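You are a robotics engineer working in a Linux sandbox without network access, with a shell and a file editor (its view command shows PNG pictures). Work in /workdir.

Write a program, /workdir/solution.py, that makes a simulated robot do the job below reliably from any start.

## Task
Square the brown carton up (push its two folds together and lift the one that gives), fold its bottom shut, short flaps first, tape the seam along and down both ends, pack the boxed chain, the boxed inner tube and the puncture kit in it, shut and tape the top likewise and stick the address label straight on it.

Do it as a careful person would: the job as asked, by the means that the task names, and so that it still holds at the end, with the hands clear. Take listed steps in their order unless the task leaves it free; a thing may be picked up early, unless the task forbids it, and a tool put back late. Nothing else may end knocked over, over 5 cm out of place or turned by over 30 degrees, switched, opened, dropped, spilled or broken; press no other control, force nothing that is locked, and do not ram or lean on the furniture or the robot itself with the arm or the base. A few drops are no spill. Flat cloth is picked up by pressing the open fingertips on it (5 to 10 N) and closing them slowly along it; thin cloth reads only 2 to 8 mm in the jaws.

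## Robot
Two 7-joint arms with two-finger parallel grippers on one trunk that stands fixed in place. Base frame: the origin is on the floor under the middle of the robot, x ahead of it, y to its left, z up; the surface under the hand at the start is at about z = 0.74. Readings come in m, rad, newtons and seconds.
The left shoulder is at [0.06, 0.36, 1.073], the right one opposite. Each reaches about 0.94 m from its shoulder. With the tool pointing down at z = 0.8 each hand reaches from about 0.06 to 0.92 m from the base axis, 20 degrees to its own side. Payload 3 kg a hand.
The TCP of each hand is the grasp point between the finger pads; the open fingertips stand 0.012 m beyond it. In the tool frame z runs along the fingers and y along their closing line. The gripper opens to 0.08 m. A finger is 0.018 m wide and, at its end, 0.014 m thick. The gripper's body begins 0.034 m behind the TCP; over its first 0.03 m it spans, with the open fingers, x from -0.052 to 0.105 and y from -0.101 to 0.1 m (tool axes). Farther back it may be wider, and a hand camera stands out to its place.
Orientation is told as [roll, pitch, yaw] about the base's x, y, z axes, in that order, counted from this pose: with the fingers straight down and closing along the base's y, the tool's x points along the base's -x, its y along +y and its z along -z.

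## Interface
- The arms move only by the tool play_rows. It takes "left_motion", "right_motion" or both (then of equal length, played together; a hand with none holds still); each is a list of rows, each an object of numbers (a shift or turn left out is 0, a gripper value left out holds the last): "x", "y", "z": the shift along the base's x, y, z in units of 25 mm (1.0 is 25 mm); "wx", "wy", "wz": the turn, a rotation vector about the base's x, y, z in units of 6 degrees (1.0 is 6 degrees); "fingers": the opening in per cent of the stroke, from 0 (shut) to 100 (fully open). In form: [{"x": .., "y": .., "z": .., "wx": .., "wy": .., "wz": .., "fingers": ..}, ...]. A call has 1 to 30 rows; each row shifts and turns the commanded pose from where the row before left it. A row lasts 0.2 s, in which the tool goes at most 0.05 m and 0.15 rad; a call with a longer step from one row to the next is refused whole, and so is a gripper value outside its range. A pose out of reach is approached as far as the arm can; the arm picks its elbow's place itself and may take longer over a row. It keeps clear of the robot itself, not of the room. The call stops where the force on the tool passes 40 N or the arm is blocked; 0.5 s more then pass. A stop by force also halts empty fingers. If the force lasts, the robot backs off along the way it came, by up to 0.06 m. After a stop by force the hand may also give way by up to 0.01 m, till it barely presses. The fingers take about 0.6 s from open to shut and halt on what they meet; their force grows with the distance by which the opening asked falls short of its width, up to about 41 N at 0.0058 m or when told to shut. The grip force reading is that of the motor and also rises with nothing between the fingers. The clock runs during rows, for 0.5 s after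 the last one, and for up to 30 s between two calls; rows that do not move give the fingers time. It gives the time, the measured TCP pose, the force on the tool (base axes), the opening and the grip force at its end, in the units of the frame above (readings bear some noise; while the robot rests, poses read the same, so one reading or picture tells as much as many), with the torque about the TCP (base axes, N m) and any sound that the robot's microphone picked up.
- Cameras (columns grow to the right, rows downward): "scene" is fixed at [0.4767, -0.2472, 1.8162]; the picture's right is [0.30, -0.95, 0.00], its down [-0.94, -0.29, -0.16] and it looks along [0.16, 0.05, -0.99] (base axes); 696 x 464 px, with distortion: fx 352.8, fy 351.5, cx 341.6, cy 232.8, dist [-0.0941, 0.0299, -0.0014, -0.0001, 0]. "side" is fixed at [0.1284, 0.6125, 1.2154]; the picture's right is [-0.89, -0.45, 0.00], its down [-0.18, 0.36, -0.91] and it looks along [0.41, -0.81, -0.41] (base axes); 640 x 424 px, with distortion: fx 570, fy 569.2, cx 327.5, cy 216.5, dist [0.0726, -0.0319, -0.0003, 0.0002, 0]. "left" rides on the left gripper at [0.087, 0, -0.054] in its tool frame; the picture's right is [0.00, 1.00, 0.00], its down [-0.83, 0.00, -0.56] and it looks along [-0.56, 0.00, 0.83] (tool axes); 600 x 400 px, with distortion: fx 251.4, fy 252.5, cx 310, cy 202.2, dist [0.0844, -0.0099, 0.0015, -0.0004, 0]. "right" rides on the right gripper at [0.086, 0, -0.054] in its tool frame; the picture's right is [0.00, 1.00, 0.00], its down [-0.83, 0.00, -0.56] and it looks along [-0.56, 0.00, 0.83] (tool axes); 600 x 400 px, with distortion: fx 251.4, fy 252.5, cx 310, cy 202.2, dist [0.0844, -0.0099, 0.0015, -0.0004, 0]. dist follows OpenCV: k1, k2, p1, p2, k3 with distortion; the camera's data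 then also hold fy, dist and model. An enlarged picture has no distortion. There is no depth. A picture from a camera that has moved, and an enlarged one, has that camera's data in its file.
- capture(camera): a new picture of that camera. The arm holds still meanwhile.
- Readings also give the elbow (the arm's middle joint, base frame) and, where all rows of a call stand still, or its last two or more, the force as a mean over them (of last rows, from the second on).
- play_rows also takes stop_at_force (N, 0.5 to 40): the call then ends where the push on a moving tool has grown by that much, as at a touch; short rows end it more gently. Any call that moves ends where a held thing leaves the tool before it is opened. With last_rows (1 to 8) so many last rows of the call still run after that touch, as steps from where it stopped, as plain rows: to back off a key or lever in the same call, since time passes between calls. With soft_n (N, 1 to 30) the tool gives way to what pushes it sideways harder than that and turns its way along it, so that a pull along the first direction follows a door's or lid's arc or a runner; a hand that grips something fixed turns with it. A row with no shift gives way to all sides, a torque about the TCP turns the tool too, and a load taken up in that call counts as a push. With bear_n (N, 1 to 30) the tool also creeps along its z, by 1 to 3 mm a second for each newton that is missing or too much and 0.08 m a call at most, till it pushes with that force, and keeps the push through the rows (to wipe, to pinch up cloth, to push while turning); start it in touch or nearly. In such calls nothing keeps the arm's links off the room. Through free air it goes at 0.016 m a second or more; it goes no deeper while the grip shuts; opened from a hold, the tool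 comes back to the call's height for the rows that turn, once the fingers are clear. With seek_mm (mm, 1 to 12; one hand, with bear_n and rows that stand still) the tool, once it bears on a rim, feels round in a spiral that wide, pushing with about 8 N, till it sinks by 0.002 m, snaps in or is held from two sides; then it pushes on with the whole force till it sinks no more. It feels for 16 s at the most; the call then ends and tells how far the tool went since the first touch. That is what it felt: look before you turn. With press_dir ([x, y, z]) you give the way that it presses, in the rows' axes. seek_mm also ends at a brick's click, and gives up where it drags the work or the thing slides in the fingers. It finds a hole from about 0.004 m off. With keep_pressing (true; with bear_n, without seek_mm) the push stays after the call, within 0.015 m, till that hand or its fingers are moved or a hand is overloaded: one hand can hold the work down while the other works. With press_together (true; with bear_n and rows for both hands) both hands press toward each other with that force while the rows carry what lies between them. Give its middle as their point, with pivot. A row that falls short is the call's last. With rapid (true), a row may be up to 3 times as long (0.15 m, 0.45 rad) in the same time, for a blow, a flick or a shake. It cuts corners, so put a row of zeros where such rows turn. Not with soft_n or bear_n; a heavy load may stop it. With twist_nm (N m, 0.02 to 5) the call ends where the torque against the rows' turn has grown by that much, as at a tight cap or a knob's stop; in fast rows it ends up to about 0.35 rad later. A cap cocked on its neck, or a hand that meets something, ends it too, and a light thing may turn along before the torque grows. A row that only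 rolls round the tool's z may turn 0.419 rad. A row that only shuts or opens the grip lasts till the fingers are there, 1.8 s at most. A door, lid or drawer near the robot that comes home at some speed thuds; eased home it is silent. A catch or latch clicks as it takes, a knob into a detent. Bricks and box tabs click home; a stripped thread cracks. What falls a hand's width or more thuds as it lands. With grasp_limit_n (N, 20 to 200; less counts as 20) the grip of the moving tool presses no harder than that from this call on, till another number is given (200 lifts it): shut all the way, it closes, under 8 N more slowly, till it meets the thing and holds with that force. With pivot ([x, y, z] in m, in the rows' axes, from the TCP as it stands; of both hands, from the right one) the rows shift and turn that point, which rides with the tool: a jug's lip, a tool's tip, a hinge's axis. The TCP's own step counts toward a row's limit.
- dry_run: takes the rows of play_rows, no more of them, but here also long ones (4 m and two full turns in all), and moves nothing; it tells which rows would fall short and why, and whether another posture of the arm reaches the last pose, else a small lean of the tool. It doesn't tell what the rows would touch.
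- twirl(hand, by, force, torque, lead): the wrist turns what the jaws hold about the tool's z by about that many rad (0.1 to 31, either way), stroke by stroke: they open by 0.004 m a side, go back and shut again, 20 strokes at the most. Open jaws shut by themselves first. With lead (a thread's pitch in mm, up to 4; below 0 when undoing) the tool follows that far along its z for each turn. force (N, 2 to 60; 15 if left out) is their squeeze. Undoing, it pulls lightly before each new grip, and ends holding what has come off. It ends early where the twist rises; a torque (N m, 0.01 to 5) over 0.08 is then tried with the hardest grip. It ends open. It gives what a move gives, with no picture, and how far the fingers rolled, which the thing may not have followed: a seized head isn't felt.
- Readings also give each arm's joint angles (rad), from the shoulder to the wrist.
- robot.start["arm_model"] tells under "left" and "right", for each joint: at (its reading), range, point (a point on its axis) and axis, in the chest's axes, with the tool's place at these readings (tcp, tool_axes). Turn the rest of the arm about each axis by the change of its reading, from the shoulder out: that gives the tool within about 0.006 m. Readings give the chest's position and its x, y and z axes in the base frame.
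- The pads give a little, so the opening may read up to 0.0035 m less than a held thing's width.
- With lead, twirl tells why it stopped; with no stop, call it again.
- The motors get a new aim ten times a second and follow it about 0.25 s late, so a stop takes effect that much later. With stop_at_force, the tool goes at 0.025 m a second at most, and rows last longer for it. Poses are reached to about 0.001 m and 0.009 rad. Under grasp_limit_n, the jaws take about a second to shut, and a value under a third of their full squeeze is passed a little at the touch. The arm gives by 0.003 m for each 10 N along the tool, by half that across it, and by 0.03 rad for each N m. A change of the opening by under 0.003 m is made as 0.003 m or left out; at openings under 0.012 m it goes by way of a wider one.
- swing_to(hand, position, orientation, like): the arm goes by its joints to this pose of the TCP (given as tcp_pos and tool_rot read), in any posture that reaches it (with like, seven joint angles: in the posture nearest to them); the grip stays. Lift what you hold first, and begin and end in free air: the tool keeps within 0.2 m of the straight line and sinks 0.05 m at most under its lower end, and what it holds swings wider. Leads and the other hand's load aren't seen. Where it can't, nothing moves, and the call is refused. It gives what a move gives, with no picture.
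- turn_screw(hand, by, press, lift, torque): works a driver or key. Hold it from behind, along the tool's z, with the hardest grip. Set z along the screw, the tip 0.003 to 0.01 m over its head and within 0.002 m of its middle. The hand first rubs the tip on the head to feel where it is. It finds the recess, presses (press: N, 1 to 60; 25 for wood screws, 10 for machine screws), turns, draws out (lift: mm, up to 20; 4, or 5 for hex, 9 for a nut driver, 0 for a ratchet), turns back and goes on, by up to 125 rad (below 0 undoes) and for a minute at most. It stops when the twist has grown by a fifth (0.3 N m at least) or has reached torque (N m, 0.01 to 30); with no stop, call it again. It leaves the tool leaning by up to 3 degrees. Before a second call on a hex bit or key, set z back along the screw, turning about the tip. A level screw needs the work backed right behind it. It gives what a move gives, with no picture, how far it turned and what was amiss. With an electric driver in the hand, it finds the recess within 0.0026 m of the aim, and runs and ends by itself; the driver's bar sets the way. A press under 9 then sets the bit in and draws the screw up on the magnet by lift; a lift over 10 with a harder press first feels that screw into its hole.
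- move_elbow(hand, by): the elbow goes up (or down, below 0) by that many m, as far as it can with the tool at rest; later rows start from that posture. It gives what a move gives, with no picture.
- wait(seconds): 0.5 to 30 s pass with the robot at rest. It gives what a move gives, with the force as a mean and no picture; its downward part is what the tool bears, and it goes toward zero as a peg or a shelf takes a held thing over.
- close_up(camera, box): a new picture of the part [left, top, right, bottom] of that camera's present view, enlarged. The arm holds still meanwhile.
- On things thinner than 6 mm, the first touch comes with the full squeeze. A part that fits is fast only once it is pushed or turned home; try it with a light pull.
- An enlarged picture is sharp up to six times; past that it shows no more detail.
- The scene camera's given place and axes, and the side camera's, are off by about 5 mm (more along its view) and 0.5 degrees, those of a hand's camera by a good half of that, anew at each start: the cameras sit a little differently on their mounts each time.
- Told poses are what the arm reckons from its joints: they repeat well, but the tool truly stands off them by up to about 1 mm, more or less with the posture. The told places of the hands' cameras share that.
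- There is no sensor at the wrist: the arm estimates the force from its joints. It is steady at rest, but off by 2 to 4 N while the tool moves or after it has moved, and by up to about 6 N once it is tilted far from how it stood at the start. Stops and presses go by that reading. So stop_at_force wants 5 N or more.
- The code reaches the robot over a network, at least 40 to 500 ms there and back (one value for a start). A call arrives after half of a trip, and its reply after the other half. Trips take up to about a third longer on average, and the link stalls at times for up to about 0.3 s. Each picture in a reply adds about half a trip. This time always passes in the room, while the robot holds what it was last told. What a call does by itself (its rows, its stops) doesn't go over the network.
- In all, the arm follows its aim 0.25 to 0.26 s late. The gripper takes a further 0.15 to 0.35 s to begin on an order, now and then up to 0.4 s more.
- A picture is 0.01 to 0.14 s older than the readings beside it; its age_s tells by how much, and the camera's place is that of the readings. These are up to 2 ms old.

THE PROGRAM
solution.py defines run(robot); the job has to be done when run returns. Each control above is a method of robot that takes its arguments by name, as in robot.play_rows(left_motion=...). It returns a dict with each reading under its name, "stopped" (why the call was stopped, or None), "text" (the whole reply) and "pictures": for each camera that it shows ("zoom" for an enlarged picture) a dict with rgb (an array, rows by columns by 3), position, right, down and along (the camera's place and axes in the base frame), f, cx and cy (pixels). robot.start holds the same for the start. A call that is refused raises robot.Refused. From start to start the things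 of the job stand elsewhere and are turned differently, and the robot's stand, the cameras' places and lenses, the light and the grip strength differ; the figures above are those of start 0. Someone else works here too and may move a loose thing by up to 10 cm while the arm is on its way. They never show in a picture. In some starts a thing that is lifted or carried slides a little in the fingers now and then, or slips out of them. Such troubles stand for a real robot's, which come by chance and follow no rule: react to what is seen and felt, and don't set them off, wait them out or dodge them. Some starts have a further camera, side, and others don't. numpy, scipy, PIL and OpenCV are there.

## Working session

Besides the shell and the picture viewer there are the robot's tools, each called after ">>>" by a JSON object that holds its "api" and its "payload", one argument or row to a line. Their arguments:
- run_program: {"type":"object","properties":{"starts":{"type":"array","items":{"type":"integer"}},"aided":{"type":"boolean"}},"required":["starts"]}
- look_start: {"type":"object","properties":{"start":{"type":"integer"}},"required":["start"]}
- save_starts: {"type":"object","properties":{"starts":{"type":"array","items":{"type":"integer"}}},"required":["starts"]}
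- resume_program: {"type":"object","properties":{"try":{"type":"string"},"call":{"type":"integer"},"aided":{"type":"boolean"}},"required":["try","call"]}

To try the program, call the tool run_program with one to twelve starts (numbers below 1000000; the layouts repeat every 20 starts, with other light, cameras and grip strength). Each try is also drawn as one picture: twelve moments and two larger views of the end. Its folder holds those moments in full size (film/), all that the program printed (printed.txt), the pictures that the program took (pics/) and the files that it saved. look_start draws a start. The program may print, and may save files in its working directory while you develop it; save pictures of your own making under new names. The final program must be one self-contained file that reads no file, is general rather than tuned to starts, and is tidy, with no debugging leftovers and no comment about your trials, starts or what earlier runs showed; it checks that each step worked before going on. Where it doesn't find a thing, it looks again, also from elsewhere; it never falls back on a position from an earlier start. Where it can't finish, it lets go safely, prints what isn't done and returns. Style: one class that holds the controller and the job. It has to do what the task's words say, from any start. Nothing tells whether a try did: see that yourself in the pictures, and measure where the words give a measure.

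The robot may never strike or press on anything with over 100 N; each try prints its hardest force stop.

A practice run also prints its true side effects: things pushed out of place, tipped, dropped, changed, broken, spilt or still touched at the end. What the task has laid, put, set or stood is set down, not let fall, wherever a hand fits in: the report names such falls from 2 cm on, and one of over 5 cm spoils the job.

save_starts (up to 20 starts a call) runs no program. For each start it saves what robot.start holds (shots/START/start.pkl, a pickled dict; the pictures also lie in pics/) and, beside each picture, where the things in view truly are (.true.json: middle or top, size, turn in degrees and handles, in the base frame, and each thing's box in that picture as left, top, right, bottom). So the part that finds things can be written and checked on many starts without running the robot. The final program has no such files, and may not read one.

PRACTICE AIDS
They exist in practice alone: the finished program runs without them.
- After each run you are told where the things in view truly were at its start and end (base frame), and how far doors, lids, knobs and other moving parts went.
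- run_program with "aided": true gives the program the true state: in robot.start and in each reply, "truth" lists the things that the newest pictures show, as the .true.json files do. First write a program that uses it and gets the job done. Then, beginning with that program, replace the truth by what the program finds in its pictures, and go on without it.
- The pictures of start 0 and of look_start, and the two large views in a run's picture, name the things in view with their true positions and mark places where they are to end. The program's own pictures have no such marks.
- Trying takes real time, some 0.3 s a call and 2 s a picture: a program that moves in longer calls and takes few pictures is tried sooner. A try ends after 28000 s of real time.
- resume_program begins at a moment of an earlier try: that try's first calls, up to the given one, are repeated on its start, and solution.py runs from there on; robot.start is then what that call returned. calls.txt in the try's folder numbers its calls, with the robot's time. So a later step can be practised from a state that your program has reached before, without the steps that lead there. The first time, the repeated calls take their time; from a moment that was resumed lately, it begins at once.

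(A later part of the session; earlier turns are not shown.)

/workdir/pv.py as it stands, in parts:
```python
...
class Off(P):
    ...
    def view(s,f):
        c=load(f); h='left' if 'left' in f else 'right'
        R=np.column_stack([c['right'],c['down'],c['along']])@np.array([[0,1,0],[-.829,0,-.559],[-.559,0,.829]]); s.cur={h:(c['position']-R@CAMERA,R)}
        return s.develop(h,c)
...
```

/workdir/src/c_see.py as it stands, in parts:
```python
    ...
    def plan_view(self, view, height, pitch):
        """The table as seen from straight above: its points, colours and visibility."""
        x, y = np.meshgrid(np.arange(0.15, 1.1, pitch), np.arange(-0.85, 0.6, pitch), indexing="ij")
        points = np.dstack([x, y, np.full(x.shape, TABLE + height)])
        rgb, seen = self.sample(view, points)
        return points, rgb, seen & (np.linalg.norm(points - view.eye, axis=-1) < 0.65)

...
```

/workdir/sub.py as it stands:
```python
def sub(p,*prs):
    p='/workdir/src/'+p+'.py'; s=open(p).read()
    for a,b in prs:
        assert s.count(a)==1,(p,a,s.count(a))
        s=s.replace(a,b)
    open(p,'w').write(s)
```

```bash
cd /workdir && for d in runs/062_start{15,1,7,9,14,16,18,19} runs/061_start{0,2,6,10,12,13}; do echo == $d; grep -B1 -m3 "play_rows square_up f" $d/trace.txt | sed -E 's/ g0\.[0-9]+ q\[[^]]*\]//g; s/ (b[BT]|f[BT]|l[BTW]|r[BTW])-?[0-9]+//g' | cut -c1-200 | grep -v "^--" | tail -4; done
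```

```text
== runs/062_start15
33 t82 play_rows gently square_up l p[ 0.54  -0.056  0.755] F[-0.8, 0.2, 3.3] r p[ 0.517 -0.46   0.761] F[-1.8, -0.3, 0.2] bW178 [('rton', [0.536, -0.183, 0.742], -94.0, 0)]
34 t83 play_rows square_up f l p[ 0.539 -0.064  0.755] F[-1.5, 1.1, 0.8] r p[ 0.516 -0.46   0.761] F[-1.8, -0.2, 0.4] bW178 [('rton', [0.536, -0.185, 0.742], -93.0, 0)]
35 t85 play_rows square_up f r p[ 0.517 -0.449  0.761] F[-0.7, -1.2, -0.3] bW178 [('rton', [0.537, -0.181, 0.742], -93.0, 0)]
36 t92 play_rows square_up f l p[ 0.536 -0.148  0.886] F[0.6, 1.1, 2.7] r p[ 0.522 -0.37   0.903] F[-0.5, 0.0, -0.8] bW178 [('rton', [0.537, -0.186, 0.742], -93.0, 0)]
== runs/062_start1
46 t122 play_rows gently square_up l p[0.61  0.055 0.755] F[-0.1, 0.2, 0.8] r p[ 0.578 -0.348  0.76 ] F[-1.3, -0.2, 1.2] bW178 [('rton', [0.601, -0.074, 0.742], -94.0, 0)]
47 t124 play_rows square_up f l p[0.609 0.047 0.756] F[-0.8, -0.4, -0.1] r p[ 0.578 -0.348  0.76 ] F[-1.3, -0.2, 1.3] bW178 [('rton', [0.601, -0.074, 0.742], -94.0, 0)]
48 t126 play_rows square_up f r p[ 0.579 -0.338  0.761] F[-0.8, -1.9, -0.4] bW178 [('rton', [0.603, -0.07, 0.742], -94.0, 0)]
49 t133 play_rows square_up f l p[ 0.603 -0.039  0.886] F[-1.3, 1.4, 0.6] r p[ 0.585 -0.26   0.903] F[-0.5, -2.1, -0.6] bW60 [('rton', [0.597, -0.139, 0.812], -95.0, 39)]
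== runs/062_start7
54 t146 play_rows gently square_up l p[ 0.57  -0.071  0.755] F[-0.3, 2.2, 0.2] r p[ 0.573 -0.475  0.761] F[-1.1, 0.9, 3.0] bW178 [('rton', [0.571, -0.198, 0.742], -90.0, 0)]
55 t147 play_rows square_up f l p[ 0.57  -0.078  0.755] F[-0.9, 1.8, -0.1] r p[ 0.573 -0.475  0.761] F[-1.2, 0.8, 2.9] bW178 [('rton', [0.571, -0.199, 0.742], -89.0, 0)]
56 t149 play_rows square_up f r p[ 0.573 -0.466  0.761] F[-0.6, -1.8, 0.5] bW178 [('rton', [0.571, -0.197, 0.742], -90.0, 0)]
57 t156 play_rows square_up f l p[ 0.57  -0.166  0.886] F[-1.3, 1.0, -2.0] r p[ 0.572 -0.387  0.903] F[-0.8, -0.9, 2.3] bW59 [('rton', [0.572, -0.267, 0.811], -89.0, 39)]
== runs/062_start9
33 t96 play_rows gently square_up l p[0.547 0.03  0.755] F[-0.6, -0.8, 1.8] r p[ 0.415 -0.352  0.761] F[-0.2, 0.0, 1.6] bW178 [('rton', [0.505, -0.091, 0.742], -109.0, 0)]
34 t97 play_rows square_up f l p[0.544 0.023 0.755] F[0.4, 1.8, 0.8] r p[ 0.415 -0.352  0.761] F[-0.1, 0.0, 1.5] bW178 [('rton', [0.505, -0.091, 0.742], -109.0, 0)]
35 t100 play_rows square_up f r p[ 0.419 -0.342  0.761] F[-0.3, 1.0, 0.4] bW178 [('rton', [0.506, -0.088, 0.742], -109.0, 0)]
36 t106 play_rows square_up f l p[ 0.516 -0.058  0.886] F[-0.6, 2.3, -0.3] r p[ 0.444 -0.267  0.903] F[0.8, -2.1, -0.1] bW60 [('rton', [0.484, -0.153, 0.812], -109.0, 39)]
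== runs/062_start14
46 t121 play_rows gently square_up l p[0.557 0.029 0.755] F[-1.2, 1.5, -0.3] r p[ 0.528 -0.375  0.761] F[-1.1, 1.6, -0.1] bW178 [('rton', [0.547, -0.101, 0.742], -93.0, 0)]
47 t122 play_rows square_up f l p[0.556 0.021 0.756] F[-1.2, 2.5, -0.6] r p[ 0.528 -0.376  0.761] F[-1.0, 1.3, -0.5] bW178 [('rton', [0.547, -0.101, 0.742], -93.0, 0)]
48 t124 play_rows square_up f r p[ 0.528 -0.365  0.761] F[-0.5, 0.1, 0.8] bW178 [('rton', [0.55, -0.097, 0.742], -94.0, 0)]
49 t131 play_rows square_up f l p[ 0.55  -0.065  0.886] F[-1.6, 2.0, -1.0] r p[ 0.535 -0.287  0.903] F[-1.5, -0.4, 1.2] bW60 [('rton', [0.545, -0.165, 0.812], -94.0, 39)]
== runs/062_start16
33 t85 play_rows gently square_up l p[ 0.467 -0.07   0.755] F[-1.7, -0.4, 2.0] r p[ 0.438 -0.474  0.76 ] F[-1.1, 0.7, 1.3] bW178 [('rton', [0.458, -0.198, 0.742], -94.0, 0)]
34 t86 play_rows square_up f l p[ 0.466 -0.078  0.756] F[-0.1, -0.9, 1.6] r p[ 0.438 -0.474  0.76 ] F[-1.1, 0.7, 1.2] bW178 [('rton', [0.458, -0.199, 0.742], -94.0, 0)]
35 t88 play_rows square_up f r p[ 0.439 -0.464  0.761] F[-0.1, -1.8, 1.3] bW178 [('rton', [0.459, -0.195, 0.742], -94.0, 0)]
36 t95 play_rows square_up f l p[ 0.461 -0.163  0.886] F[-0.5, 0.4, -0.1] r p[ 0.444 -0.385  0.903] F[-1.0, -0.2, -0.1] bW60 [('rton', [0.454, -0.263, 0.811], -94.0, 39)]
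== runs/062_start18
46 t120 play_rows gently square_up l p[0.555 0.09  0.755] F[-2.9, -1.0, -0.1] r p[ 0.47  -0.305  0.761] F[-0.5, -1.7, 0.4] bW178 [('rton', [0.531, -0.033, 0.742], -102.0, 0)]
47 t121 play_rows square_up f l p[0.554 0.082 0.755] F[-1.1, 1.6, -1.3] r p[ 0.47  -0.305  0.76 ] F[-0.2, -1.7, 0.1] bW178 [('rton', [0.53, -0.035, 0.742], -102.0, 0)]
48 t123 play_rows square_up f r p[ 0.472 -0.295  0.761] F[-0.1, -2.2, -0.2] bW178 [('rton', [0.531, -0.032, 0.742], -102.0, 0)]
49 t130 play_rows square_up f l p[ 0.536 -0.003  0.886] F[-2.2, 2.2, 2.4] r p[ 0.488 -0.218  0.903] F[-0.8, -3.9, -1.0] bW59 [('rton', [0.517, -0.1, 0.812], -102.0, 39)]
== runs/062_start19
33 t98 play_rows gently square_up l p[0.561 0.109 0.755] F[0.1, 1.0, -0.1] r p[ 0.53  -0.294  0.76 ] F[0.0, -0.5, -1.0] bW178 [('rton', [0.552, -0.019, 0.742], -94.0, 0)]
34 t100 play_rows square_up f l p[0.561 0.101 0.756] F[0.5, 1.0, -0.7] r p[ 0.53  -0.294  0.76 ] F[0.1, -0.5, -0.9] bW178 [('rton', [0.552, -0.019, 0.742], -94.0, 0)]
35 t103 play_rows square_up f r p[ 0.531 -0.284  0.76 ] F[-0.6, -1.2, -2.4] bW178 [('rton', [0.553, -0.015, 0.742], -94.0, 0)]
36 t110 play_rows square_up f l p[0.555 0.015 0.885] F[2.0, 1.2, -3.2] r p[ 0.538 -0.206  0.903] F[0.2, -3.2, -1.3] bW60 [('rton', [0.548, -0.085, 0.812], -94.0, 39)]
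== runs/061_start0
34 t78 play_rows gently square_up l p[ 0.53  -0.058  0.756] F[1.7, 0.0, -0.7] r p[ 0.461 -0.456  0.761] F[-0.6, -0.8, 4.5] bW178 [('rton', [0.511, -0.184, 0.742], -100.0, 0)]
35 t79 play_rows square_up f l p[ 0.529 -0.065  0.755] F[0.5, 0.4, -0.8] r p[ 0.461 -0.456  0.761] F[-0.7, -0.6, 4.4] bW178 [('rton', [0.511, -0.184, 0.742], -100.0, 0)]
36 t81 play_rows square_up f r p[ 0.463 -0.446  0.761] F[-1.2, -3.1, 2.2] bW178 [('rton', [0.511, -0.181, 0.742], -100.0, 0)]
37 t88 play_rows square_up f l p[ 0.515 -0.15   0.886] F[1.0, 1.7, -2.2] r p[ 0.476 -0.368  0.903] F[-0.2, -3.7, 1.6] bW60 [('rton', [0.5, -0.249, 0.812], -100.0, 39)]
== runs/061_start2
23 t56 play_rows gently square_up l p[0.532 0.053 0.755] F[1.0, -0.3, 2.3] r p[ 0.5   -0.351  0.761] F[-1.3, 0.4, 0.9] bW178 [('rton', [0.521, -0.076, 0.742], -94.0, 0)]
24 t57 play_rows square_up f l p[0.532 0.045 0.756] F[1.1, 0.5, 0.3] r p[ 0.499 -0.351  0.761] F[-1.2, 0.3, 0.8] bW178 [('rton', [0.521, -0.076, 0.742], -94.0, 0)]
25 t60 play_rows square_up f r p[ 0.5   -0.341  0.761] F[-1.0, -0.4, 1.0] bW178 [('rton', [0.523, -0.073, 0.742], -95.0, 0)]
26 t67 play_rows square_up f l p[ 0.524 -0.042  0.886] F[0.7, 0.7, -0.8] r p[ 0.506 -0.262  0.903] F[-1.2, -1.7, -0.4] bW60 [('rton', [0.516, -0.142, 0.811], -95.0, 39)]
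== runs/061_start6
42 t103 play_rows gently square_up l p[ 0.586 -0.014  0.755] F[1.0, 1.6, 0.7] r p[ 0.599 -0.417  0.761] F[0.1, -0.7, 1.0] bW178 [('rton', [0.591, -0.143, 0.742], -88.0, 0)]
43 t104 play_rows square_up f l p[ 0.586 -0.021  0.756] F[-0.9, 2.4, -0.1] r p[ 0.599 -0.418  0.761] F[0.1, -0.6, 0.8] bW178 [('rton', [0.591, -0.143, 0.742], -88.0, 0)]
44 t107 play_rows square_up f r p[ 0.598 -0.409  0.761] F[-0.4, -1.3, -0.5] bW178 [('rton', [0.591, -0.139, 0.742], -88.0, 0)]
45 t114 play_rows square_up f l p[ 0.589 -0.108  0.885] F[-1.2, 3.1, -0.7] r p[ 0.596 -0.33   0.903] F[0.1, -2.5, -0.7] bW60 [('rton', [0.594, -0.208, 0.812], -88.0, 39)]
== runs/061_start10
43 t97 play_rows gently square_up l p[0.58  0.068 0.756] F[0.4, -0.7, -1.1] r p[ 0.566 -0.336  0.761] F[-1.0, -0.2, -0.1] bW178 [('rton', [0.575, -0.063, 0.742], -93.0, 0)]
44 t98 play_rows square_up f l p[0.58  0.06  0.756] F[-0.2, 0.3, -1.2] r p[ 0.566 -0.336  0.761] F[-1.0, -0.2, -0.2] bW178 [('rton', [0.575, -0.063, 0.742], -93.0, 0)]
45 t100 play_rows square_up f r p[ 0.568 -0.326  0.762] F[-1.6, -1.1, -0.5] bW178 [('rton', [0.575, -0.058, 0.742], -93.0, 0)]
46 t107 play_rows square_up f l p[ 0.577 -0.025  0.886] F[-1.1, -0.2, -0.3] r p[ 0.568 -0.247  0.902] F[-0.7, -2.9, -1.2] bW60 [('rton', [0.572, -0.126, 0.812], -92.0, 39)]
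== runs/061_start12
42 t88 play_rows gently square_up l p[ 0.468 -0.015  0.756] F[1.5, -1.4, -0.8] r p[ 0.439 -0.418  0.761] F[0.3, 0.4, 0.2] bW178 [('rton', [0.459, -0.14, 0.742], -94.0, 0)]
43 t89 play_rows square_up f l p[ 0.467 -0.023  0.756] F[1.2, -0.4, -0.4] r p[ 0.439 -0.418  0.761] F[0.2, 0.3, 0.6] bW178 [('rton', [0.459, -0.143, 0.742], -94.0, 0)]
44 t91 play_rows square_up f r p[ 0.44  -0.409  0.761] F[-0.5, -0.5, -1.0] bW178 [('rton', [0.459, -0.14, 0.742], -94.0, 0)]
45 t98 play_rows square_up f l p[ 0.462 -0.11   0.886] F[-0.2, 0.8, -1.4] r p[ 0.446 -0.331  0.902] F[0.0, -1.2, 0.0] bW60 [('rton', [0.454, -0.21, 0.811], -94.0, 39)]
== runs/061_start13
31 t71 play_rows gently square_up l p[ 0.479 -0.042  0.755] F[-1.8, -0.4, 0.3] r p[ 0.488 -0.447  0.762] F[0.1, 0.9, 0.9] bW178 [('rton', [0.483, -0.168, 0.742], -89.0, 0)]
32 t72 play_rows square_up f l p[ 0.479 -0.05   0.755] F[-2.7, 1.1, 0.0] r p[ 0.488 -0.447  0.762] F[0.3, 0.7, 1.0] bW178 [('rton', [0.483, -0.17, 0.742], -89.0, 0)]
33 t74 play_rows square_up f r p[ 0.488 -0.436  0.762] F[0.5, -1.1, -0.8] bW178 [('rton', [0.483, -0.167, 0.742], -89.0, 0)]
34 t81 play_rows square_up f l p[ 0.481 -0.136  0.886] F[-0.3, 1.1, -1.3] r p[ 0.485 -0.357  0.903] F[1.7, -2.8, -0.1] bW60 [('rton', [0.484, -0.236, 0.812], -89.0, 39)]
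```

```bash
cd /workdir && cat src/a_head.py
```

```text
"""Erect, pack, tape and label a carton with a two-armed robot.

Places are (x, y, heading in degrees) on the table. A hand pose is (TCP position,
tool axes as columns). A box is (centre, axes as columns, half sizes). Shapes and
hand paths are laid out in a thing's own frame, with heights above the table.
"""
import contextlib
import functools
import itertools
import math
import re
from types import SimpleNamespace

import cv2
import numpy as np
from scipy.optimize import least_squares
from scipy.spatial.transform import Rotation
from scipy.stats import siegelslopes

X, Y, Z = EYE = np.eye(3)
TABLE = 0.74
SIDE = {"left": 1, "right": -1}
STROKE = 0.08                                     # full opening of the jaws
CAMERA = np.array([0.087, 0, -0.054])             # in the tool frame
ROW_UNITS = np.repeat([0.025, math.radians(6)], 3)

# The carton, measured between the middles of its boards.
LENGTH, WIDTH, WALL, FLAP, BOARD = 0.224, 0.154, 0.091, 0.076, 0.004
FOLDS = 0.37                                      # fold to fold, lying flat
HINGE = {"inverted": FLAP + WALL, "upright": WALL + BOARD / 2}   # upper long flaps

KIT, CHAIN, TUBE = "puncture kit", "boxed chain", "boxed inner tube"
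TRAY_NAME, LABEL_NAME, GUN, FLAT = "tray", "label", "tape gun", "flat carton"
GOODS = {KIT: (0.085, 0.040, 0.024), TUBE: (0.110, 0.045, 0.045), CHAIN: (0.115, 0.052, 0.026)}
CEILING = {FLAT: 0.11, "lying": 0.19, "inverted": 0.265, "on end": 0.255, "upright": 0.195}
TRAY, TRAY_FLOOR = (0.19, 0.26, 0.014), 0.004
LABEL, LABEL_HEIGHT, LABEL_STIFF = (0.114, 0.076), 0.075, 0.038
CARTON_FIT = 0.18                                 # the least fit that counts as seeing the carton

# The tape gun lying on its side, x from the handle toward the roller.
GUN_GRIP = np.array([-0.031, -0.0178, 0.027])
GUN_ROLLER = np.array([0.1418, -0.0481, 0.029])
GUN_HUB = np.array([0.0362, 0.0103, 0.054])
GUN_SAG = 16                                      # degrees that it can turn in the jaws before it meets the hand

# Rough postures, from the shoulder to the wrist; the left arm's readings are mirrored.
BESIDE = (0.0, 0.6, 0.3, 1.9, 0.6, 0.9, -1.6)
ABOVE = (0.0, 0.3, 0.0, 2.2, 0.0, 0.7, 0.0)
WITH_GUN = (0.0, 0.6, 0.15, 1.64, 1.7, 1.26, 0.87)
WITH_LABEL = (-0.15, 0.61, 0.21, 1.97, -2.39, 0.3, 0.87)


class Failure(Exception):
    """A step could not be made to work."""


def vec(*values):
    return np.array(values, float)


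def unit(v):
    return v / np.linalg.norm(v, axis=-1, keepdims=True)


def sin(degrees):
    return np.sin(np.radians(degrees))


def cos(degrees):
    return np.cos(np.radians(degrees))


def wrap(degrees, middle=0.0, period=360.0):
    """The equivalent angle that is nearest to middle."""
    return (degrees - middle + period / 2) % period - period / 2 + middle


def rot(axis, degrees):
    return Rotation.from_rotvec(np.multiply.outer(np.radians(degrees), axis)).as_matrix()


def down(yaw):
    """Tool axes with the fingers pointing down."""
    return rot(Z, yaw) @ np.diag([-1.0, 1.0, -1.0])


def flank(side, lean, swing=0.0):
    """Tool axes on the +y or -y side of a thing: jaws along x, fingers leaning inward."""
    return rot(Y, -swing) @ rot(X, -side * lean) @ down(-side * 90)


def tip(point, axes, edge=0.0):
    """The hand pose that puts the fingertips (or an edge of them) at a point."""
    return point - axes @ vec(edge, 0, 0.012), axes


def origin(place):
    return vec(place[0], place[1], TABLE)


def placed(place, thing):
    """A hand pose or a box, from a thing's frame into the base frame."""
    turn = rot(Z, place[2])
    return (origin(place) + turn @ thing[0], turn @ thing[1], *thing[2:])


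def seen_from(place, pose):
    """A pose, from the base frame into a thing's frame."""
    turn = rot(Z, -place[2])
    return turn @ (pose[0] - origin(place)), turn @ pose[1]


def key_at(place, key):
    return {hand: placed(place, pose) for hand, pose in key.items()}


def shifted(place, x=0.0, y=0.0, heading=0.0):
    return vec(*(origin(place) + rot(Z, place[2]) @ vec(x, y, 0))[:2], place[2] + heading)


def apart(place, other_place):
    """How far two places differ; a degree counts as 2 mm."""
    return np.linalg.norm((place - other_place) * vec(1, 1, 0.002), axis=-1)


def block(x, y, z):
    """An axis-parallel box from its three ranges."""
    low, high = np.array([x, y, z], float).T
    return (low + high) / 2, EYE, (high - low) / 2


def hand_boxes(pose, gap):
    """Fingers, body, camera and wrist of a hand."""
    parts = [block((-0.03, 0.03), (-0.102, 0.102), (-0.1, -0.034)),
             block((-0.055, -0.03), (-0.02, 0.02), (-0.087, -0.046)),
             block((0.075, 0.113), (-0.018, 0.018), (-0.085, -0.052)),
             block((-0.088, 0.045), (-0.045, 0.045), (-0.155, -0.11)),
             block((-0.05, 0.05), (-0.05, 0.05), (-0.25, -0.155))]
    for s in (1, -1):
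        parts += [block((-0.009, 0.009), sorted((s * gap / 2, s * (gap / 2 + 0.014))), (-0.01, 0.012)),
                  block((-0.011, 0.011), sorted((s * gap / 2, s * (gap / 2 + 0.026))), (-0.034, -0.01))]
    return [(pose[0] + pose[1] @ c, pose[1] @ axes, half) for c, axes, half in parts]


def carton_boxes(stance, angles=(0, 0, 0, 0, 0)):
    """The boards of the squared carton.

    The angles are those of the upper flaps at -x, +x, -y and +y (0 is straight up,
    90 is shut) and the skew of the walls. Its length is along x, but along y when lying.
    """
    boards = []
    slant = rot(Z, angles[4])
    for i, s in enumerate((-1, 1)):
        walls = ((slant @ (s * Y * WIDTH / 2), rot(Z, s * 90), LENGTH, WALL, angles[2 + i]),
                 (s * X * LENGTH / 2, slant @ rot(Z, 90 - s * 90), WIDTH - BOARD, WALL - 2 * BOARD, angles[i]))
        for centre, axes, width, height, angle in walls:
            boards.append((centre, axes, vec(BOARD, width + BOARD, height) / 2))
            for up, bend in ((1, angle), (-1, 90 * (stance == "upright"))):
                flap = axes @ rot(Y, -up * bend)
                boards.append((centre + up * (Z * height + flap[:, 2] * FLAP) / 2, flap,
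                               vec(BOARD, width - BOARD / 2, FLAP) / 2))
    if stance == "lying":
        turn, middle = rot(Z, -90) @ rot(X, 90), Z * (WIDTH * cos(angles[4]) + BOARD) / 2
    elif stance == "on end":
        turn, middle = rot(Y, -90), vec(BOARD / 2 - FLAP, 0, LENGTH + BOARD) / 2
    else:
        turn, middle = EYE, Z * (HINGE[stance] - WALL / 2)
    return [(turn @ c + middle, turn @ axes, half) for c, axes, half in boards]


def flat_boxes():
    """The flat carton; the fold that gives is at -y."""
    boards, fold, slit = [], FOLDS / 2, (LENGTH - WIDTH) / 2
    for start, end, band, z in ((slit, fold, WALL / 2 - BOARD, (BOARD, 0.0105)), (-fold, slit, WALL / 2, (BOARD, 0.0125)),
                                (-slit, fold, WALL / 2, (0, BOARD)), (-fold, -slit, WALL / 2 - BOARD, (0, BOARD))):
        boards.append(block((-band, band), (start, end), z))
        boards += [block(sorted((s * band, s * (band + FLAP))), (start + 0.0028, end - 0.0028), z) for s in (1, -1)]
    return boards


def goods_boxes(name, floor=TRAY_FLOOR):
    size = vec(*GOODS[name])
    return [(Z * (floor + size[2] / 2), EYE, size / 2)]


def tray_boxes():
    x, y, z = TRAY[0] / 2, TRAY[1] / 2, (0, TRAY[2])
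    return [box for s in (1, -1) for box in (block(sorted((s * x, s * (x - 0.008))), (-y, y), z),
                                             block((-x, x), sorted((s * y, s * (y - 0.008))), z))]


def label_boxes(height):
    return [(Z * height, EYE, vec(*LABEL, 0.0004) / 2)]


def feeder_boxes():
    """The feeder, in the frame of the label that lies on it."""
    return [block((-0.034, 0.085), (-0.06, 0.06), (0, LABEL_HEIGHT - 0.001))]


def gun_boxes(under_handle=0.016):
    return [block((-0.152, -0.022), (-0.0288, -0.0068), (under_handle, 0.042)),
            block((-0.018, 0.09), (-0.044, 0.064), (0, 0.054)),
            block((0.09, 0.154), (-0.06, 0.0), (0, 0.054)),
            block((-0.045, -0.018), (-0.02, 0.032), (0, 0.02))]


SOLIDS = {name: goods_boxes(name) for name in GOODS} | {
    TRAY_NAME: [(Z * TRAY[2] / 2, EYE, vec(*TRAY) / 2)], GUN: gun_boxes(0),
    LABEL_NAME: feeder_boxes() + [block((-LABEL[0] / 2, 0), (-LABEL[1] / 2, LABEL[1] / 2), (0.03, LABEL_HEIGHT))]}


def outline(boxes, spacing=0.007, shortest=0.008):
    """Points along the edges of boxes, with the directions of those edges."""
    points, directions = [], []
    for centre, axes, half in boxes:
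        for k in range(3):
            if 2 * half[k] < shortest:
                continue
            count = max(2, round(2 * half[k] / spacing))
            along = np.outer((2 * np.arange(count) + 1) / count - 1, axes[:, k] * half[k])
            a, b = (axes[:, j] * half[j] for j in range(3) if j != k)
            for corner in (a + b, a - b, b - a, -a - b):
                points.append(centre + corner + along)
                directions.append(np.tile(axes[:, k], (count, 1)))
    return np.vstack(points), np.vstack(directions)


def shape(boxes, rings=(), colour=None):
    """What a camera sees of a thing: solid boxes, edges (also level rings) and the first box's colour."""
    points, directions = outline(boxes)
    for centre, radius in rings:
        angles = np.linspace(0, 360, round(radius * 1000), endpoint=False)
        spokes = rot(Z, angles) @ X
        points = np.vstack([points, centre + radius * spokes])
        directions = np.vstack([directions, np.cross(Z, spokes)])
    return SimpleNamespace(boxes=boxes, points=points, directions=directions, colour=colour)


def colours_of(rgb, usual):
    """Hue, saturation, and brightness as a multiple of the usual one."""
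    hue, saturation, value = cv2.split(cv2.cvtColor(rgb.astype(np.float32), cv2.COLOR_RGB2HSV))
    return hue, saturation, value / usual


def tint(hue, span, saturation):
    return lambda h, s, v: (abs(wrap(h - hue)) < span) & (s > saturation)


def cloth_colour(h, s, v):
    return tint(10, 12, 0.55)(h, s, v) | tint(220, 25, 0.25)(h, s, v)


SHAPES = {
    KIT: shape(goods_boxes(KIT), colour=tint(278, 35, 0.15)),
    CHAIN: shape(goods_boxes(CHAIN), colour=lambda h, s, v: tint(24, 12, 0.2)(h, s, v) & (v * (0.3 + s) > 1.05)),
    TUBE: shape(goods_boxes(TUBE), colour=tint(175, 35, 0.15)),
    GUN: shape(gun_boxes()[:1], [(GUN_HUB, 0.037), (GUN_HUB, 0.054), (vec(*GUN_ROLLER[:2], 0.055), 0.012)], tint(0, 13, 0.45)),
    LABEL_NAME: shape(label_boxes(LABEL_HEIGHT), colour=lambda h, s, v: (s < 0.28) & (v > 1.15)),
    TRAY_NAME: shape(tray_boxes()),
    FLAT: shape(flat_boxes())}


def hidden(points, eye, boxes):
    """Which points have a box between them and the eye."""
    blocked = np.zeros(len(points), bool)
    for centre, axes, half in boxes:
        start, way = (points - centre) @ axes, (eye - points) @ axes + 1e-12
        half = np.maximum(half - 0.0004, 0.0001)
        a, b = (-half - start) / way, (half - start) / way
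        blocked |= np.maximum(np.minimum(a, b).max(1), 0) < np.minimum(np.maximum(a, b).min(1), 0.9)
    return blocked


def distance(points, boxes):
    """Signed distance from each point to the nearest box."""
    nearest = np.full(points.shape[:-1], 1.0)
    for centre, axes, half in boxes:
        outside = np.abs((points - centre) @ axes) - half
        gap = np.linalg.norm(np.maximum(outside, 0), axis=-1) + np.minimum(outside.max(-1), 0)
        nearest = np.minimum(nearest, gap)
    return nearest


def spread(places, points):
    """The points of a thing in the base frame, for each of many places."""
    c, s = cos(places[:, 2:3]), sin(places[:, 2:3])
    x, y, z = points.T
    return np.stack(np.broadcast_arrays(places[:, :1] + c * x - s * y, places[:, 1:2] + s * x + c * y, z + TABLE), -1)


def lattice(middle, spans, steps):
    ranges = [m + step * np.arange(-round(span / step), round(span / step) + 1)
              for m, span, step in zip(middle, spans, steps)]
    return np.stack(np.meshgrid(*ranges, indexing="ij"), -1).reshape(-1, len(ranges))
```

```bash
cd /workdir && for d in runs/062_start{1,7,14,16,18,19} runs/061_start{2,6,10,12,13}; do echo == $d; grep -B3 "swing_to lay_label" $d/trace.txt | tail -4 | sed -E 's/ (b[BTW]|f[BT]|l[BTW]|r[BTW])-?[0-9]+//g' | cut -c1-200; done; echo; for d in runs/06[12]_start*; do echo $d $(grep -B2 "travel put_down r" $d/trace.txt | grep "run_tape tape r" | sed -E 's/.*(q\[[^]]*\]).*/\1/'); done
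```

```text
== runs/062_start1
381 t992 play_rows lay_label stick_label r p[ 0.563 -0.166  0.859] F[-0.1, 0.6, 2.3] g0.0118 q[-0.46  0.45  0.89  2.44 -2.26  0.87  0.91] [('rton', [0.63, -0.064, 0.787], -9.0, 90)]
382 t994 play_rows lay_label stick_label r p[ 0.524 -0.16   0.86 ] F[0.2, 1.0, 0.0] g0.0122 q[-0.45  0.37  0.94  2.53 -2.22  0.89  0.97] [('rton', [0.62, -0.064, 0.787], -11.0, 90)]
383 t996 play_rows step lay_label r p[ 0.524 -0.16   1.03 ] F[-0.9, 0.9, -0.4] g0.0122 q[-0.54 -0.36  0.92  2.56 -1.63  0.22  0.59] [('rton', [0.62, -0.064, 0.787], -11.0, 90)]
384 t999 swing_to lay_label stick_label r p[ 0.604 -0.238  1.02 ] F[-0.8, -1.2, 0.9] g0.0122 q[ 0.68  0.09 -0.47  2.1   0.05  0.96 -0.7 ] [('rton', [0.62, -0.064, 0.787], -11.0, 90)]
== runs/062_start7
407 t1009 play_rows lay_label stick_label r p[ 0.574 -0.194  0.859] F[2.2, 3.2, 1.1] g0.0121 q[ 1.19  0.44 -0.8   2.33 -2.52  0.4   1.55] [('rton', [0.632, -0.085, 0.787], -4.0, 90)]
408 t1011 play_rows lay_label stick_label r p[ 0.534 -0.19   0.86 ] F[1.6, 3.7, 1.6] g0.0121 q[ 1.26  0.34 -0.83  2.46 -2.46  0.45  1.48] [('rton', [0.628, -0.085, 0.787], -5.0, 90)]
409 t1013 play_rows step lay_label r p[ 0.534 -0.19   1.029] F[1.9, 3.6, 0.6] g0.0121 q[ 1.3  -0.38 -0.92  2.6  -1.92  0.62  0.45] [('rton', [0.628, -0.085, 0.787], -5.0, 90)]
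410 t1016 swing_to lay_label stick_label r p[ 0.62  -0.262  1.02 ] F[-0.6, 0.5, 0.9] g0.0121 q[ 0.55  0.12 -0.39  2.06  0.06  0.97 -0.82] [('rton', [0.628, -0.085, 0.787], -5.0, 90)]
== runs/062_start14
357 t947 play_rows lay_label stick_label r p[ 0.544 -0.184  0.859] F[-4.0, 2.2, 3.3] g0.0122 q[-0.23  0.3   0.65  2.49 -2.24  0.78  1.04] [('rton', [0.614, -0.084, 0.787], -11.0, 90)]
358 t950 play_rows lay_label stick_label r p[ 0.506 -0.177  0.861] F[-1.6, 2.5, 1.7] g0.0122 q[-0.2   0.23  0.69  2.58 -2.19  0.8   1.09] [('rton', [0.613, -0.084, 0.787], -11.0, 90)]
359 t952 play_rows step lay_label r p[ 0.506 -0.177  1.031] F[-2.4, 0.7, -0.9] g0.0122 q[-0.21 -0.35  0.61  2.63 -1.63  0.32  0.57] [('rton', [0.613, -0.084, 0.787], -11.0, 90)]
360 t955 swing_to lay_label stick_label r p[ 0.584 -0.259  1.02 ] F[-1.4, 1.2, 0.2] g0.0122 q[ 0.38  0.02 -0.19  2.19 -0.    0.94 -0.66] [('rton', [0.613, -0.084, 0.787], -11.0, 90)]
== runs/062_start16
340 t825 play_rows lay_label stick_label r p[ 0.574 -0.236  0.858] F[-1.7, -0.5, 3.5] g0.0122 q[-0.51  0.41  0.83  2.46 -2.19  0.9   0.96] [('rton', [0.66, -0.149, 0.787], -20.0, 90)]
341 t827 play_rows lay_label stick_label r p[ 0.536 -0.221  0.86 ] F[-0.8, 0.0, 2.4] g0.0122 q[-0.49  0.33  0.88  2.54 -2.13  0.9   1.01] [('rton', [0.644, -0.145, 0.787], -23.0, 90)]
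342 t829 play_rows step lay_label r p[ 0.536 -0.222  1.029] F[-1.4, 0.0, 2.2] g0.0122 q[-0.53 -0.35  0.83  2.59 -1.52  0.32  0.54] [('rton', [0.644, -0.145, 0.787], -23.0, 90)]
343 t832 swing_to lay_label stick_label r p[ 0.6   -0.314  1.02 ] F[-2.0, 0.9, 1.7] g0.0122 q[ 0.65  0.04 -0.57  2.16  0.03  0.94 -0.62] [('rton', [0.644, -0.145, 0.787], -23.0, 90)]
== runs/062_start18
342 t883 play_rows lay_label stick_label r p[ 0.587 -0.048  0.858] F[-0.4, -2.5, 1.5] g0.0122 q[-0.05  0.69  0.83  2.09 -1.82  1.23  0.82] [('rton', [0.68, 0.033, 0.787], -26.0, 90)]
343 t885 play_rows lay_label stick_label r p[ 0.551 -0.03   0.861] F[0.4, -3.1, -0.3] g0.0123 q[-0.03  0.67  0.87  2.14 -1.78  1.29  0.86] [('rton', [0.679, 0.033, 0.787], -26.0, 90)]
344 t887 play_rows step lay_label r p[ 0.552 -0.031  1.031] F[-1.0, -3.1, -1.9] g0.0123 q[-0.28  0.25  1.13  2.17 -1.41  1.13  0.55] [('rton', [0.679, 0.033, 0.787], -26.0, 90)]
345 t891 swing_to lay_label stick_label r p[ 0.606 -0.129  1.019] F[-2.1, -0.1, -1.1] g0.0123 q[ 1.15  0.25 -0.79  1.97  0.21  1.   -0.35] [('rton', [0.679, 0.033, 0.787], -26.0, 90)]
== runs/062_start19
333 t1040 play_rows lay_label stick_label r p[ 0.566 -0.128  0.858] F[-2.0, -2.8, 2.7] g0.012 q[ 1.55  0.71 -1.07  2.22 -2.2   0.18  1.57] [('rton', [0.634, -0.025, 0.787], -10.0, 90)]
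334 t1043 play_rows lay_label stick_label r p[ 0.527 -0.122  0.86 ] F[0.0, -1.1, -0.3] g0.0123 q[ 1.7   0.68 -1.14  2.33 -2.14  0.2   1.55] [('rton', [0.625, -0.026, 0.787], -11.0, 90)]
335 t1045 play_rows step lay_label r p[ 0.527 -0.122  1.03 ] F[0.8, -0.7, -2.2] g0.0123 q[ 2.04  1.02 -1.8   2.29 -1.93 -0.42  1.33] [('rton', [0.625, -0.026, 0.787], -11.0, 90)]
336 t1050 swing_to lay_label stick_label r p[ 0.606 -0.2    1.02 ] F[3.4, 0.2, -1.1] g0.0123 q[ 0.78  0.13 -0.5   2.06  0.08  0.97 -0.65] [('rton', [0.625, -0.026, 0.787], -11.0, 90)]
== runs/061_start2
429 t1136 play_rows lay_label stick_label r p[ 0.554 -0.2    0.859] F[-0.2, -0.6, -0.8] g0.0122 q[ 0.44  0.25 -0.08  2.45 -2.42  0.58  1.24] [('rton', [0.615, -0.093, 0.787], -6.0, 90)]
430 t1138 play_rows lay_label stick_label r p[ 0.514 -0.196  0.862] F[0.5, -1.8, -1.4] g0.0122 q[ 0.47  0.17 -0.05  2.57 -2.39  0.63  1.25] [('rton', [0.615, -0.093, 0.787], -6.0, 90)]
431 t1140 play_rows step lay_label r p[ 0.514 -0.196  1.03 ] F[-0.9, -1.3, -2.7] g0.0122 q[ 0.4  -0.28 -0.06  2.63 -1.88  0.39  0.58] [('rton', [0.615, -0.093, 0.787], -6.0, 90)]
432 t1144 swing_to lay_label stick_label r p[ 0.599 -0.27   1.02 ] F[-1.5, -1.8, -1.0] g0.0122 q[ 0.42  0.05 -0.25  2.14  0.01  0.95 -0.79] [('rton', [0.615, -0.093, 0.787], -6.0, 90)]
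== runs/061_start6
334 t904 play_rows lay_label stick_label r p[ 0.564 -0.15   0.858] F[0.4, -1.4, 6.7] g0.0118 q[-0.3   0.47  0.83  2.38 -2.02  1.    0.91] [('rton', [0.653, -0.063, 0.787], -20.0, 90)]
335 t906 play_rows lay_label stick_label r p[ 0.527 -0.136  0.86 ] F[1.5, -1.4, 1.6] g0.0125 q[-0.29  0.42  0.89  2.45 -1.97  1.03  0.96] [('rton', [0.648, -0.062, 0.787], -21.0, 90)]
336 t908 play_rows step lay_label r p[ 0.527 -0.137  1.03 ] F[0.2, -1.0, 1.0] g0.0125 q[-0.36 -0.25  0.9   2.51 -1.36  0.54  0.5 ] [('rton', [0.648, -0.062, 0.787], -21.0, 90)]
337 t912 swing_to lay_label stick_label r p[ 0.592 -0.228  1.02 ] F[0.6, 0.9, -1.4] g0.0125 q[ 0.78  0.06 -0.54  2.14  0.04  0.95 -0.49] [('rton', [0.648, -0.062, 0.787], -21.0, 90)]
== runs/061_start10
325 t820 play_rows lay_label stick_label r p[ 0.568 -0.144  0.858] F[-0.8, -0.6, 0.8] g0.012 q[-0.27  0.48  0.81  2.36 -2.    1.    0.91] [('rton', [0.655, -0.058, 0.787], -21.0, 90)]
326 t822 play_rows lay_label stick_label r p[ 0.53  -0.13   0.861] F[-0.7, -1.8, 0.7] g0.0123 q[-0.24  0.42  0.86  2.43 -1.94  1.03  0.95] [('rton', [0.655, -0.058, 0.787], -21.0, 90)]
327 t824 play_rows step lay_label r p[ 0.53  -0.131  1.03 ] F[0.6, -1.4, -0.7] g0.0123 q[-0.36 -0.22  0.92  2.49 -1.34  0.57  0.49] [('rton', [0.655, -0.058, 0.787], -21.0, 90)]
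328 t828 swing_to lay_label stick_label r p[ 0.593 -0.224  1.02 ] F[-0.4, 0.4, 0.7] g0.0123 q[ 0.78  0.07 -0.54  2.13  0.04  0.95 -0.47] [('rton', [0.655, -0.058, 0.787], -21.0, 90)]
== runs/061_start12
343 t824 play_rows lay_label stick_label r p[ 0.544 -0.149  0.858] F[0.8, 0.0, 6.8] g0.012 q[ 0.48  0.32  0.1   2.38 -1.76  0.83  1.03] [('rton', [0.639, -0.071, 0.787], -26.0, 90)]
344 t826 play_rows lay_label stick_label r p[ 0.508 -0.132  0.86 ] F[1.7, 0.1, 2.3] g0.0123 q[ 0.52  0.28  0.14  2.44 -1.7   0.88  1.05] [('rton', [0.636, -0.071, 0.787], -27.0, 90)]
345 t828 play_rows step lay_label r p[ 0.508 -0.132  1.03 ] F[2.0, 0.8, 2.7] g0.0123 q[ 0.51 -0.15  0.16  2.5  -1.34  0.84  0.56] [('rton', [0.636, -0.071, 0.787], -27.0, 90)]
346 t832 swing_to lay_label stick_label r p[ 0.562 -0.23   1.02 ] F[0.0, 1.4, 1.4] g0.0123 q[-1.2  -0.18  1.42  2.23  0.22  0.96 -0.48] [('rton', [0.636, -0.071, 0.787], -27.0, 90)]
== runs/061_start13
328 t849 play_rows lay_label stick_label r p[ 0.575 -0.294  0.858] F[1.2, -1.2, 2.6] g0.012 q[ 0.57  0.28 -0.39  2.43 -2.67  0.5   1.45] [('rton', [0.643, -0.191, 0.787], -10.0, 90)]
329 t851 play_rows lay_label stick_label r p[ 0.536 -0.288  0.86 ] F[1.3, -2.1, -0.6] g0.0124 q[ 0.59  0.19 -0.38  2.56 -2.63  0.56  1.41] [('rton', [0.639, -0.191, 0.787], -11.0, 90)]
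330 t854 play_rows step lay_label r p[ 0.537 -0.288  1.029] F[0.4, -1.0, 0.9] g0.0124 q[ 0.46 -0.29 -0.37  2.62 -2.09  0.32  0.62] [('rton', [0.639, -0.191, 0.787], -11.0, 90)]
331 t858 swing_to lay_label stick_label r p[ 0.618 -0.365  1.02 ] F[1.0, -1.7, -1.3] g0.0124 q[ 0.22  0.09 -0.23  2.1   0.02  0.96 -0.92] [('rton', [0.639, -0.191, 0.787], -11.0, 90)]

runs/061_start0
runs/061_start1
runs/061_start10
runs/061_start12
runs/061_start13
runs/061_start14
runs/061_start2
runs/061_start6
runs/061_start7
runs/061_start9
runs/062_start0
runs/062_start1 q[ 0.22 -0.33 0.19 2.67 1.98 1.25 0.3 ] q[-1.74 0.71 2.01 2.84 1.73 0.77 -0.04]
runs/062_start14 q[-0.11 -0.5 0.58 2.76 2.08 1.36 0.39] q[-0.58 -0.59 0.83 2.98 2.1 1.7 0.26]
runs/062_start15
runs/062_start16 q[-2.05 0.85 2.1 2.79 1.03 1.1 0.55] q[-0.36 -0.41 0.53 2.92 2.08 1.46 0.16]
runs/062_start17
runs/062_start18 q[-1.21 0.86 2.04 2.61 2.45 0.39 -0.56] q[-0.35 -0.05 1.09 2.54 2.68 1.01 -0.14]
runs/062_start19 q[-1.41 0.76 2.12 2.63 1.95 0.48 -0.03] q[-1.24 1.5 1.45 2.94 -0.22 -0.35 1.27]
runs/062_start7 q[-1.81 1.04 2.07 2.82 1.24 0.57 0.44] q[ 0.33 -0.44 -0.3 2.95 1.86 1.19 0.1 ]
runs/062_start9 q[-0.04 -0.67 0.79 2.82 2.51 1.16 0.41] q[-1.44 0.56 1.99 2.73 2.49 0.76 -0.5 ]
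```

```bash
cd /workdir && cat off.py; cat sub.py; cat build.py; ls; ls runs/044_start0 | head -20
```

```text
import pickle,glob,sys,time
exec(''.join(open(f'/workdir/src/{n}.py').read() for n in('a_head','a_paths','b_arm','c_see','d_plan','e_job')))
P=CartonPacker.__new__(CartonPacker)
np.set_printoptions(precision=1,suppress=True,linewidth=200)
def sub(p,*prs):
    p='/workdir/src/'+p+'.py'; s=open(p).read()
    for a,b in prs:
        assert s.count(a)==1,(p,a,s.count(a))
        s=s.replace(a,b)
    open(p,'w').write(s)
"""build.py final | dev [run step] [last=N] [ov=0] [stop=0]"""
import sys,base64,pickle,glob
src=''.join(open(f'/workdir/src/{n}.py').read() for n in('a_head','a_paths','b_arm','c_see','d_plan','e_job'))
a=[x for x in sys.argv[2:] if '=' not in x]; kw=dict(x.split('=') for x in sys.argv[2:] if '=' in x)
if sys.argv[1]=='dev':
    st=b''
    if a:
        d=glob.glob(f'/workdir/runs/{a[0]}*')[0]; st=open(f'{d}/state_{int(a[1]):02d}.pkl','rb').read(); print('resume',d.split('/')[-1],'call',pickle.loads(st)['n'])
    src+=f"STATE={base64.b64encode(st)!r}\nLAST={kw.get('last',99)}\nOVERRIDE={kw.get('ov',1)}\nSTOP_ON_FAIL={kw.get('stop',1)}\n"+open('/workdir/src/z_dev.py').read()
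    if 'exp' in kw: src+=open(kw['exp']).read()
compile(src,'s','exec'); open('/workdir/solution.py','w').write(src); print(len(src.splitlines()),'lines')
build.py
cal.py
cur_start
e.tmp
e1.py
e2.py
exp.py
exp_gun.py
exp_t2.py
exp_tape.py
ikmap.py
kin.py
lay.py
lg.sh
lib.py
m.py
mk.sh
mont.py
off.py
p1.txt
p2.txt
pics
plan_test.py
pt2.py
pv.py
runs
shots
solution.py
src
start0
sub.py
t.py
t_in.py
t_sag.py
tilt.py
v
ve.py
vis.py
vstat.py
vt.py
vt1.py
vv.py
vw.py
z.sh
cal.pkl
calls.txt
film
film.png
pics
printed.txt
solution.py
truth.pkl
```

```bash
cd /workdir && python3 - <<'E'
from sub import sub
sub('c_see',
('''            points, rgb, seen = self.plan_view(view, 0.03, 0.0012)
            grey''','''            points, rgb, seen = self.plan_view(view, 0.03, 0.0012)
            window = np.ix_(*(np.arange(used[0], used[-1] + 1) for used in map(np.flatnonzero, (seen.any(1), seen.any(0)))))
            points, rgb, seen = points[window], rgb[window], seen[window]
            grey'''),
('''"""For 12 directions, how plainly an edge runs within slack pixels of each pixel."""''','''"""For 12 directions, how plainly (0 to 255) an edge runs within slack pixels of each pixel."""'''),
('''(crisp / (crisp + floor) * (strengths / (peak + 1e-6)) ** 2 * view.valid).astype(np.float32)''','''np.rint(255 * crisp / (crisp + floor) * (strengths / (peak + 1e-6)) ** 2 * view.valid).astype(np.uint8)'''),
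('''total[part] += (values * inside).sum(1)''','''total[part] += (values * inside).sum(1) / 255'''),
('1 + len(places) // 4000','1 + len(places) // 1500'),
)
E
python3 mem.py runs/062_start0; python3 mem.py runs/062_start17 | head -10
```

```text
start 119 MB peak 119 now 1.1s
calibrate  260 MB peak 205 now 5.7s
read_table  260 MB peak 206 now 5.9s
recognise puncture kit [499.   28.8  -4. ] 260 MB peak 252 now 11.1s
recognise boxed inner tube [508.9 188.9  -3.5] 260 MB peak 252 now 12.1s
recognise boxed chain [503.9 108.9  -3.7] 260 MB peak 252 now 12.3s
recognise tray [512.2 110.7  -3.4] 260 MB peak 252 now 13.2s
recognise tape gun [ 460.4 -559.8  -87.9] 288 MB peak 268 now 16.6s
recognise label [ 718.5 -410.5   14. ] 288 MB peak 268 now 18.2s
recognise flat carton [ 497.  -256.   -10.4] 288 MB peak 276 now 28.7s
survey 288 MB peak 181 now 28.7s
[ 460. -246.   -4.]
plan1 368 MB peak 183 now 33.5s
[ 670. -190.  -24.]
plan2 368 MB peak 211 now 62.2s
start 120 MB peak 120 now 1.0s
calibrate  274 MB peak 206 now 5.7s
read_table  274 MB peak 207 now 6.0s
recognise puncture kit [641.7 101.7   1.6] 274 MB peak 259 now 11.6s
recognise boxed inner tube [637.8 262.    1.3] 274 MB peak 259 now 12.8s
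recognise boxed chain [639.8 182.5   0.8] 274 MB peak 259 now 13.1s
recognise tray [639.8 177.8   1.2] 274 MB peak 259 now 14.0s
recognise tape gun [ 629.4 -573.4  -86.8] 281 MB peak 281 now 18.3s
recognise label [ 838.4 -351.6    5.7] 281 MB peak 281 now 19.8s
recognise flat carton [ 676.3 -229.     5.1] 285 MB peak 285 now 31.0s
```

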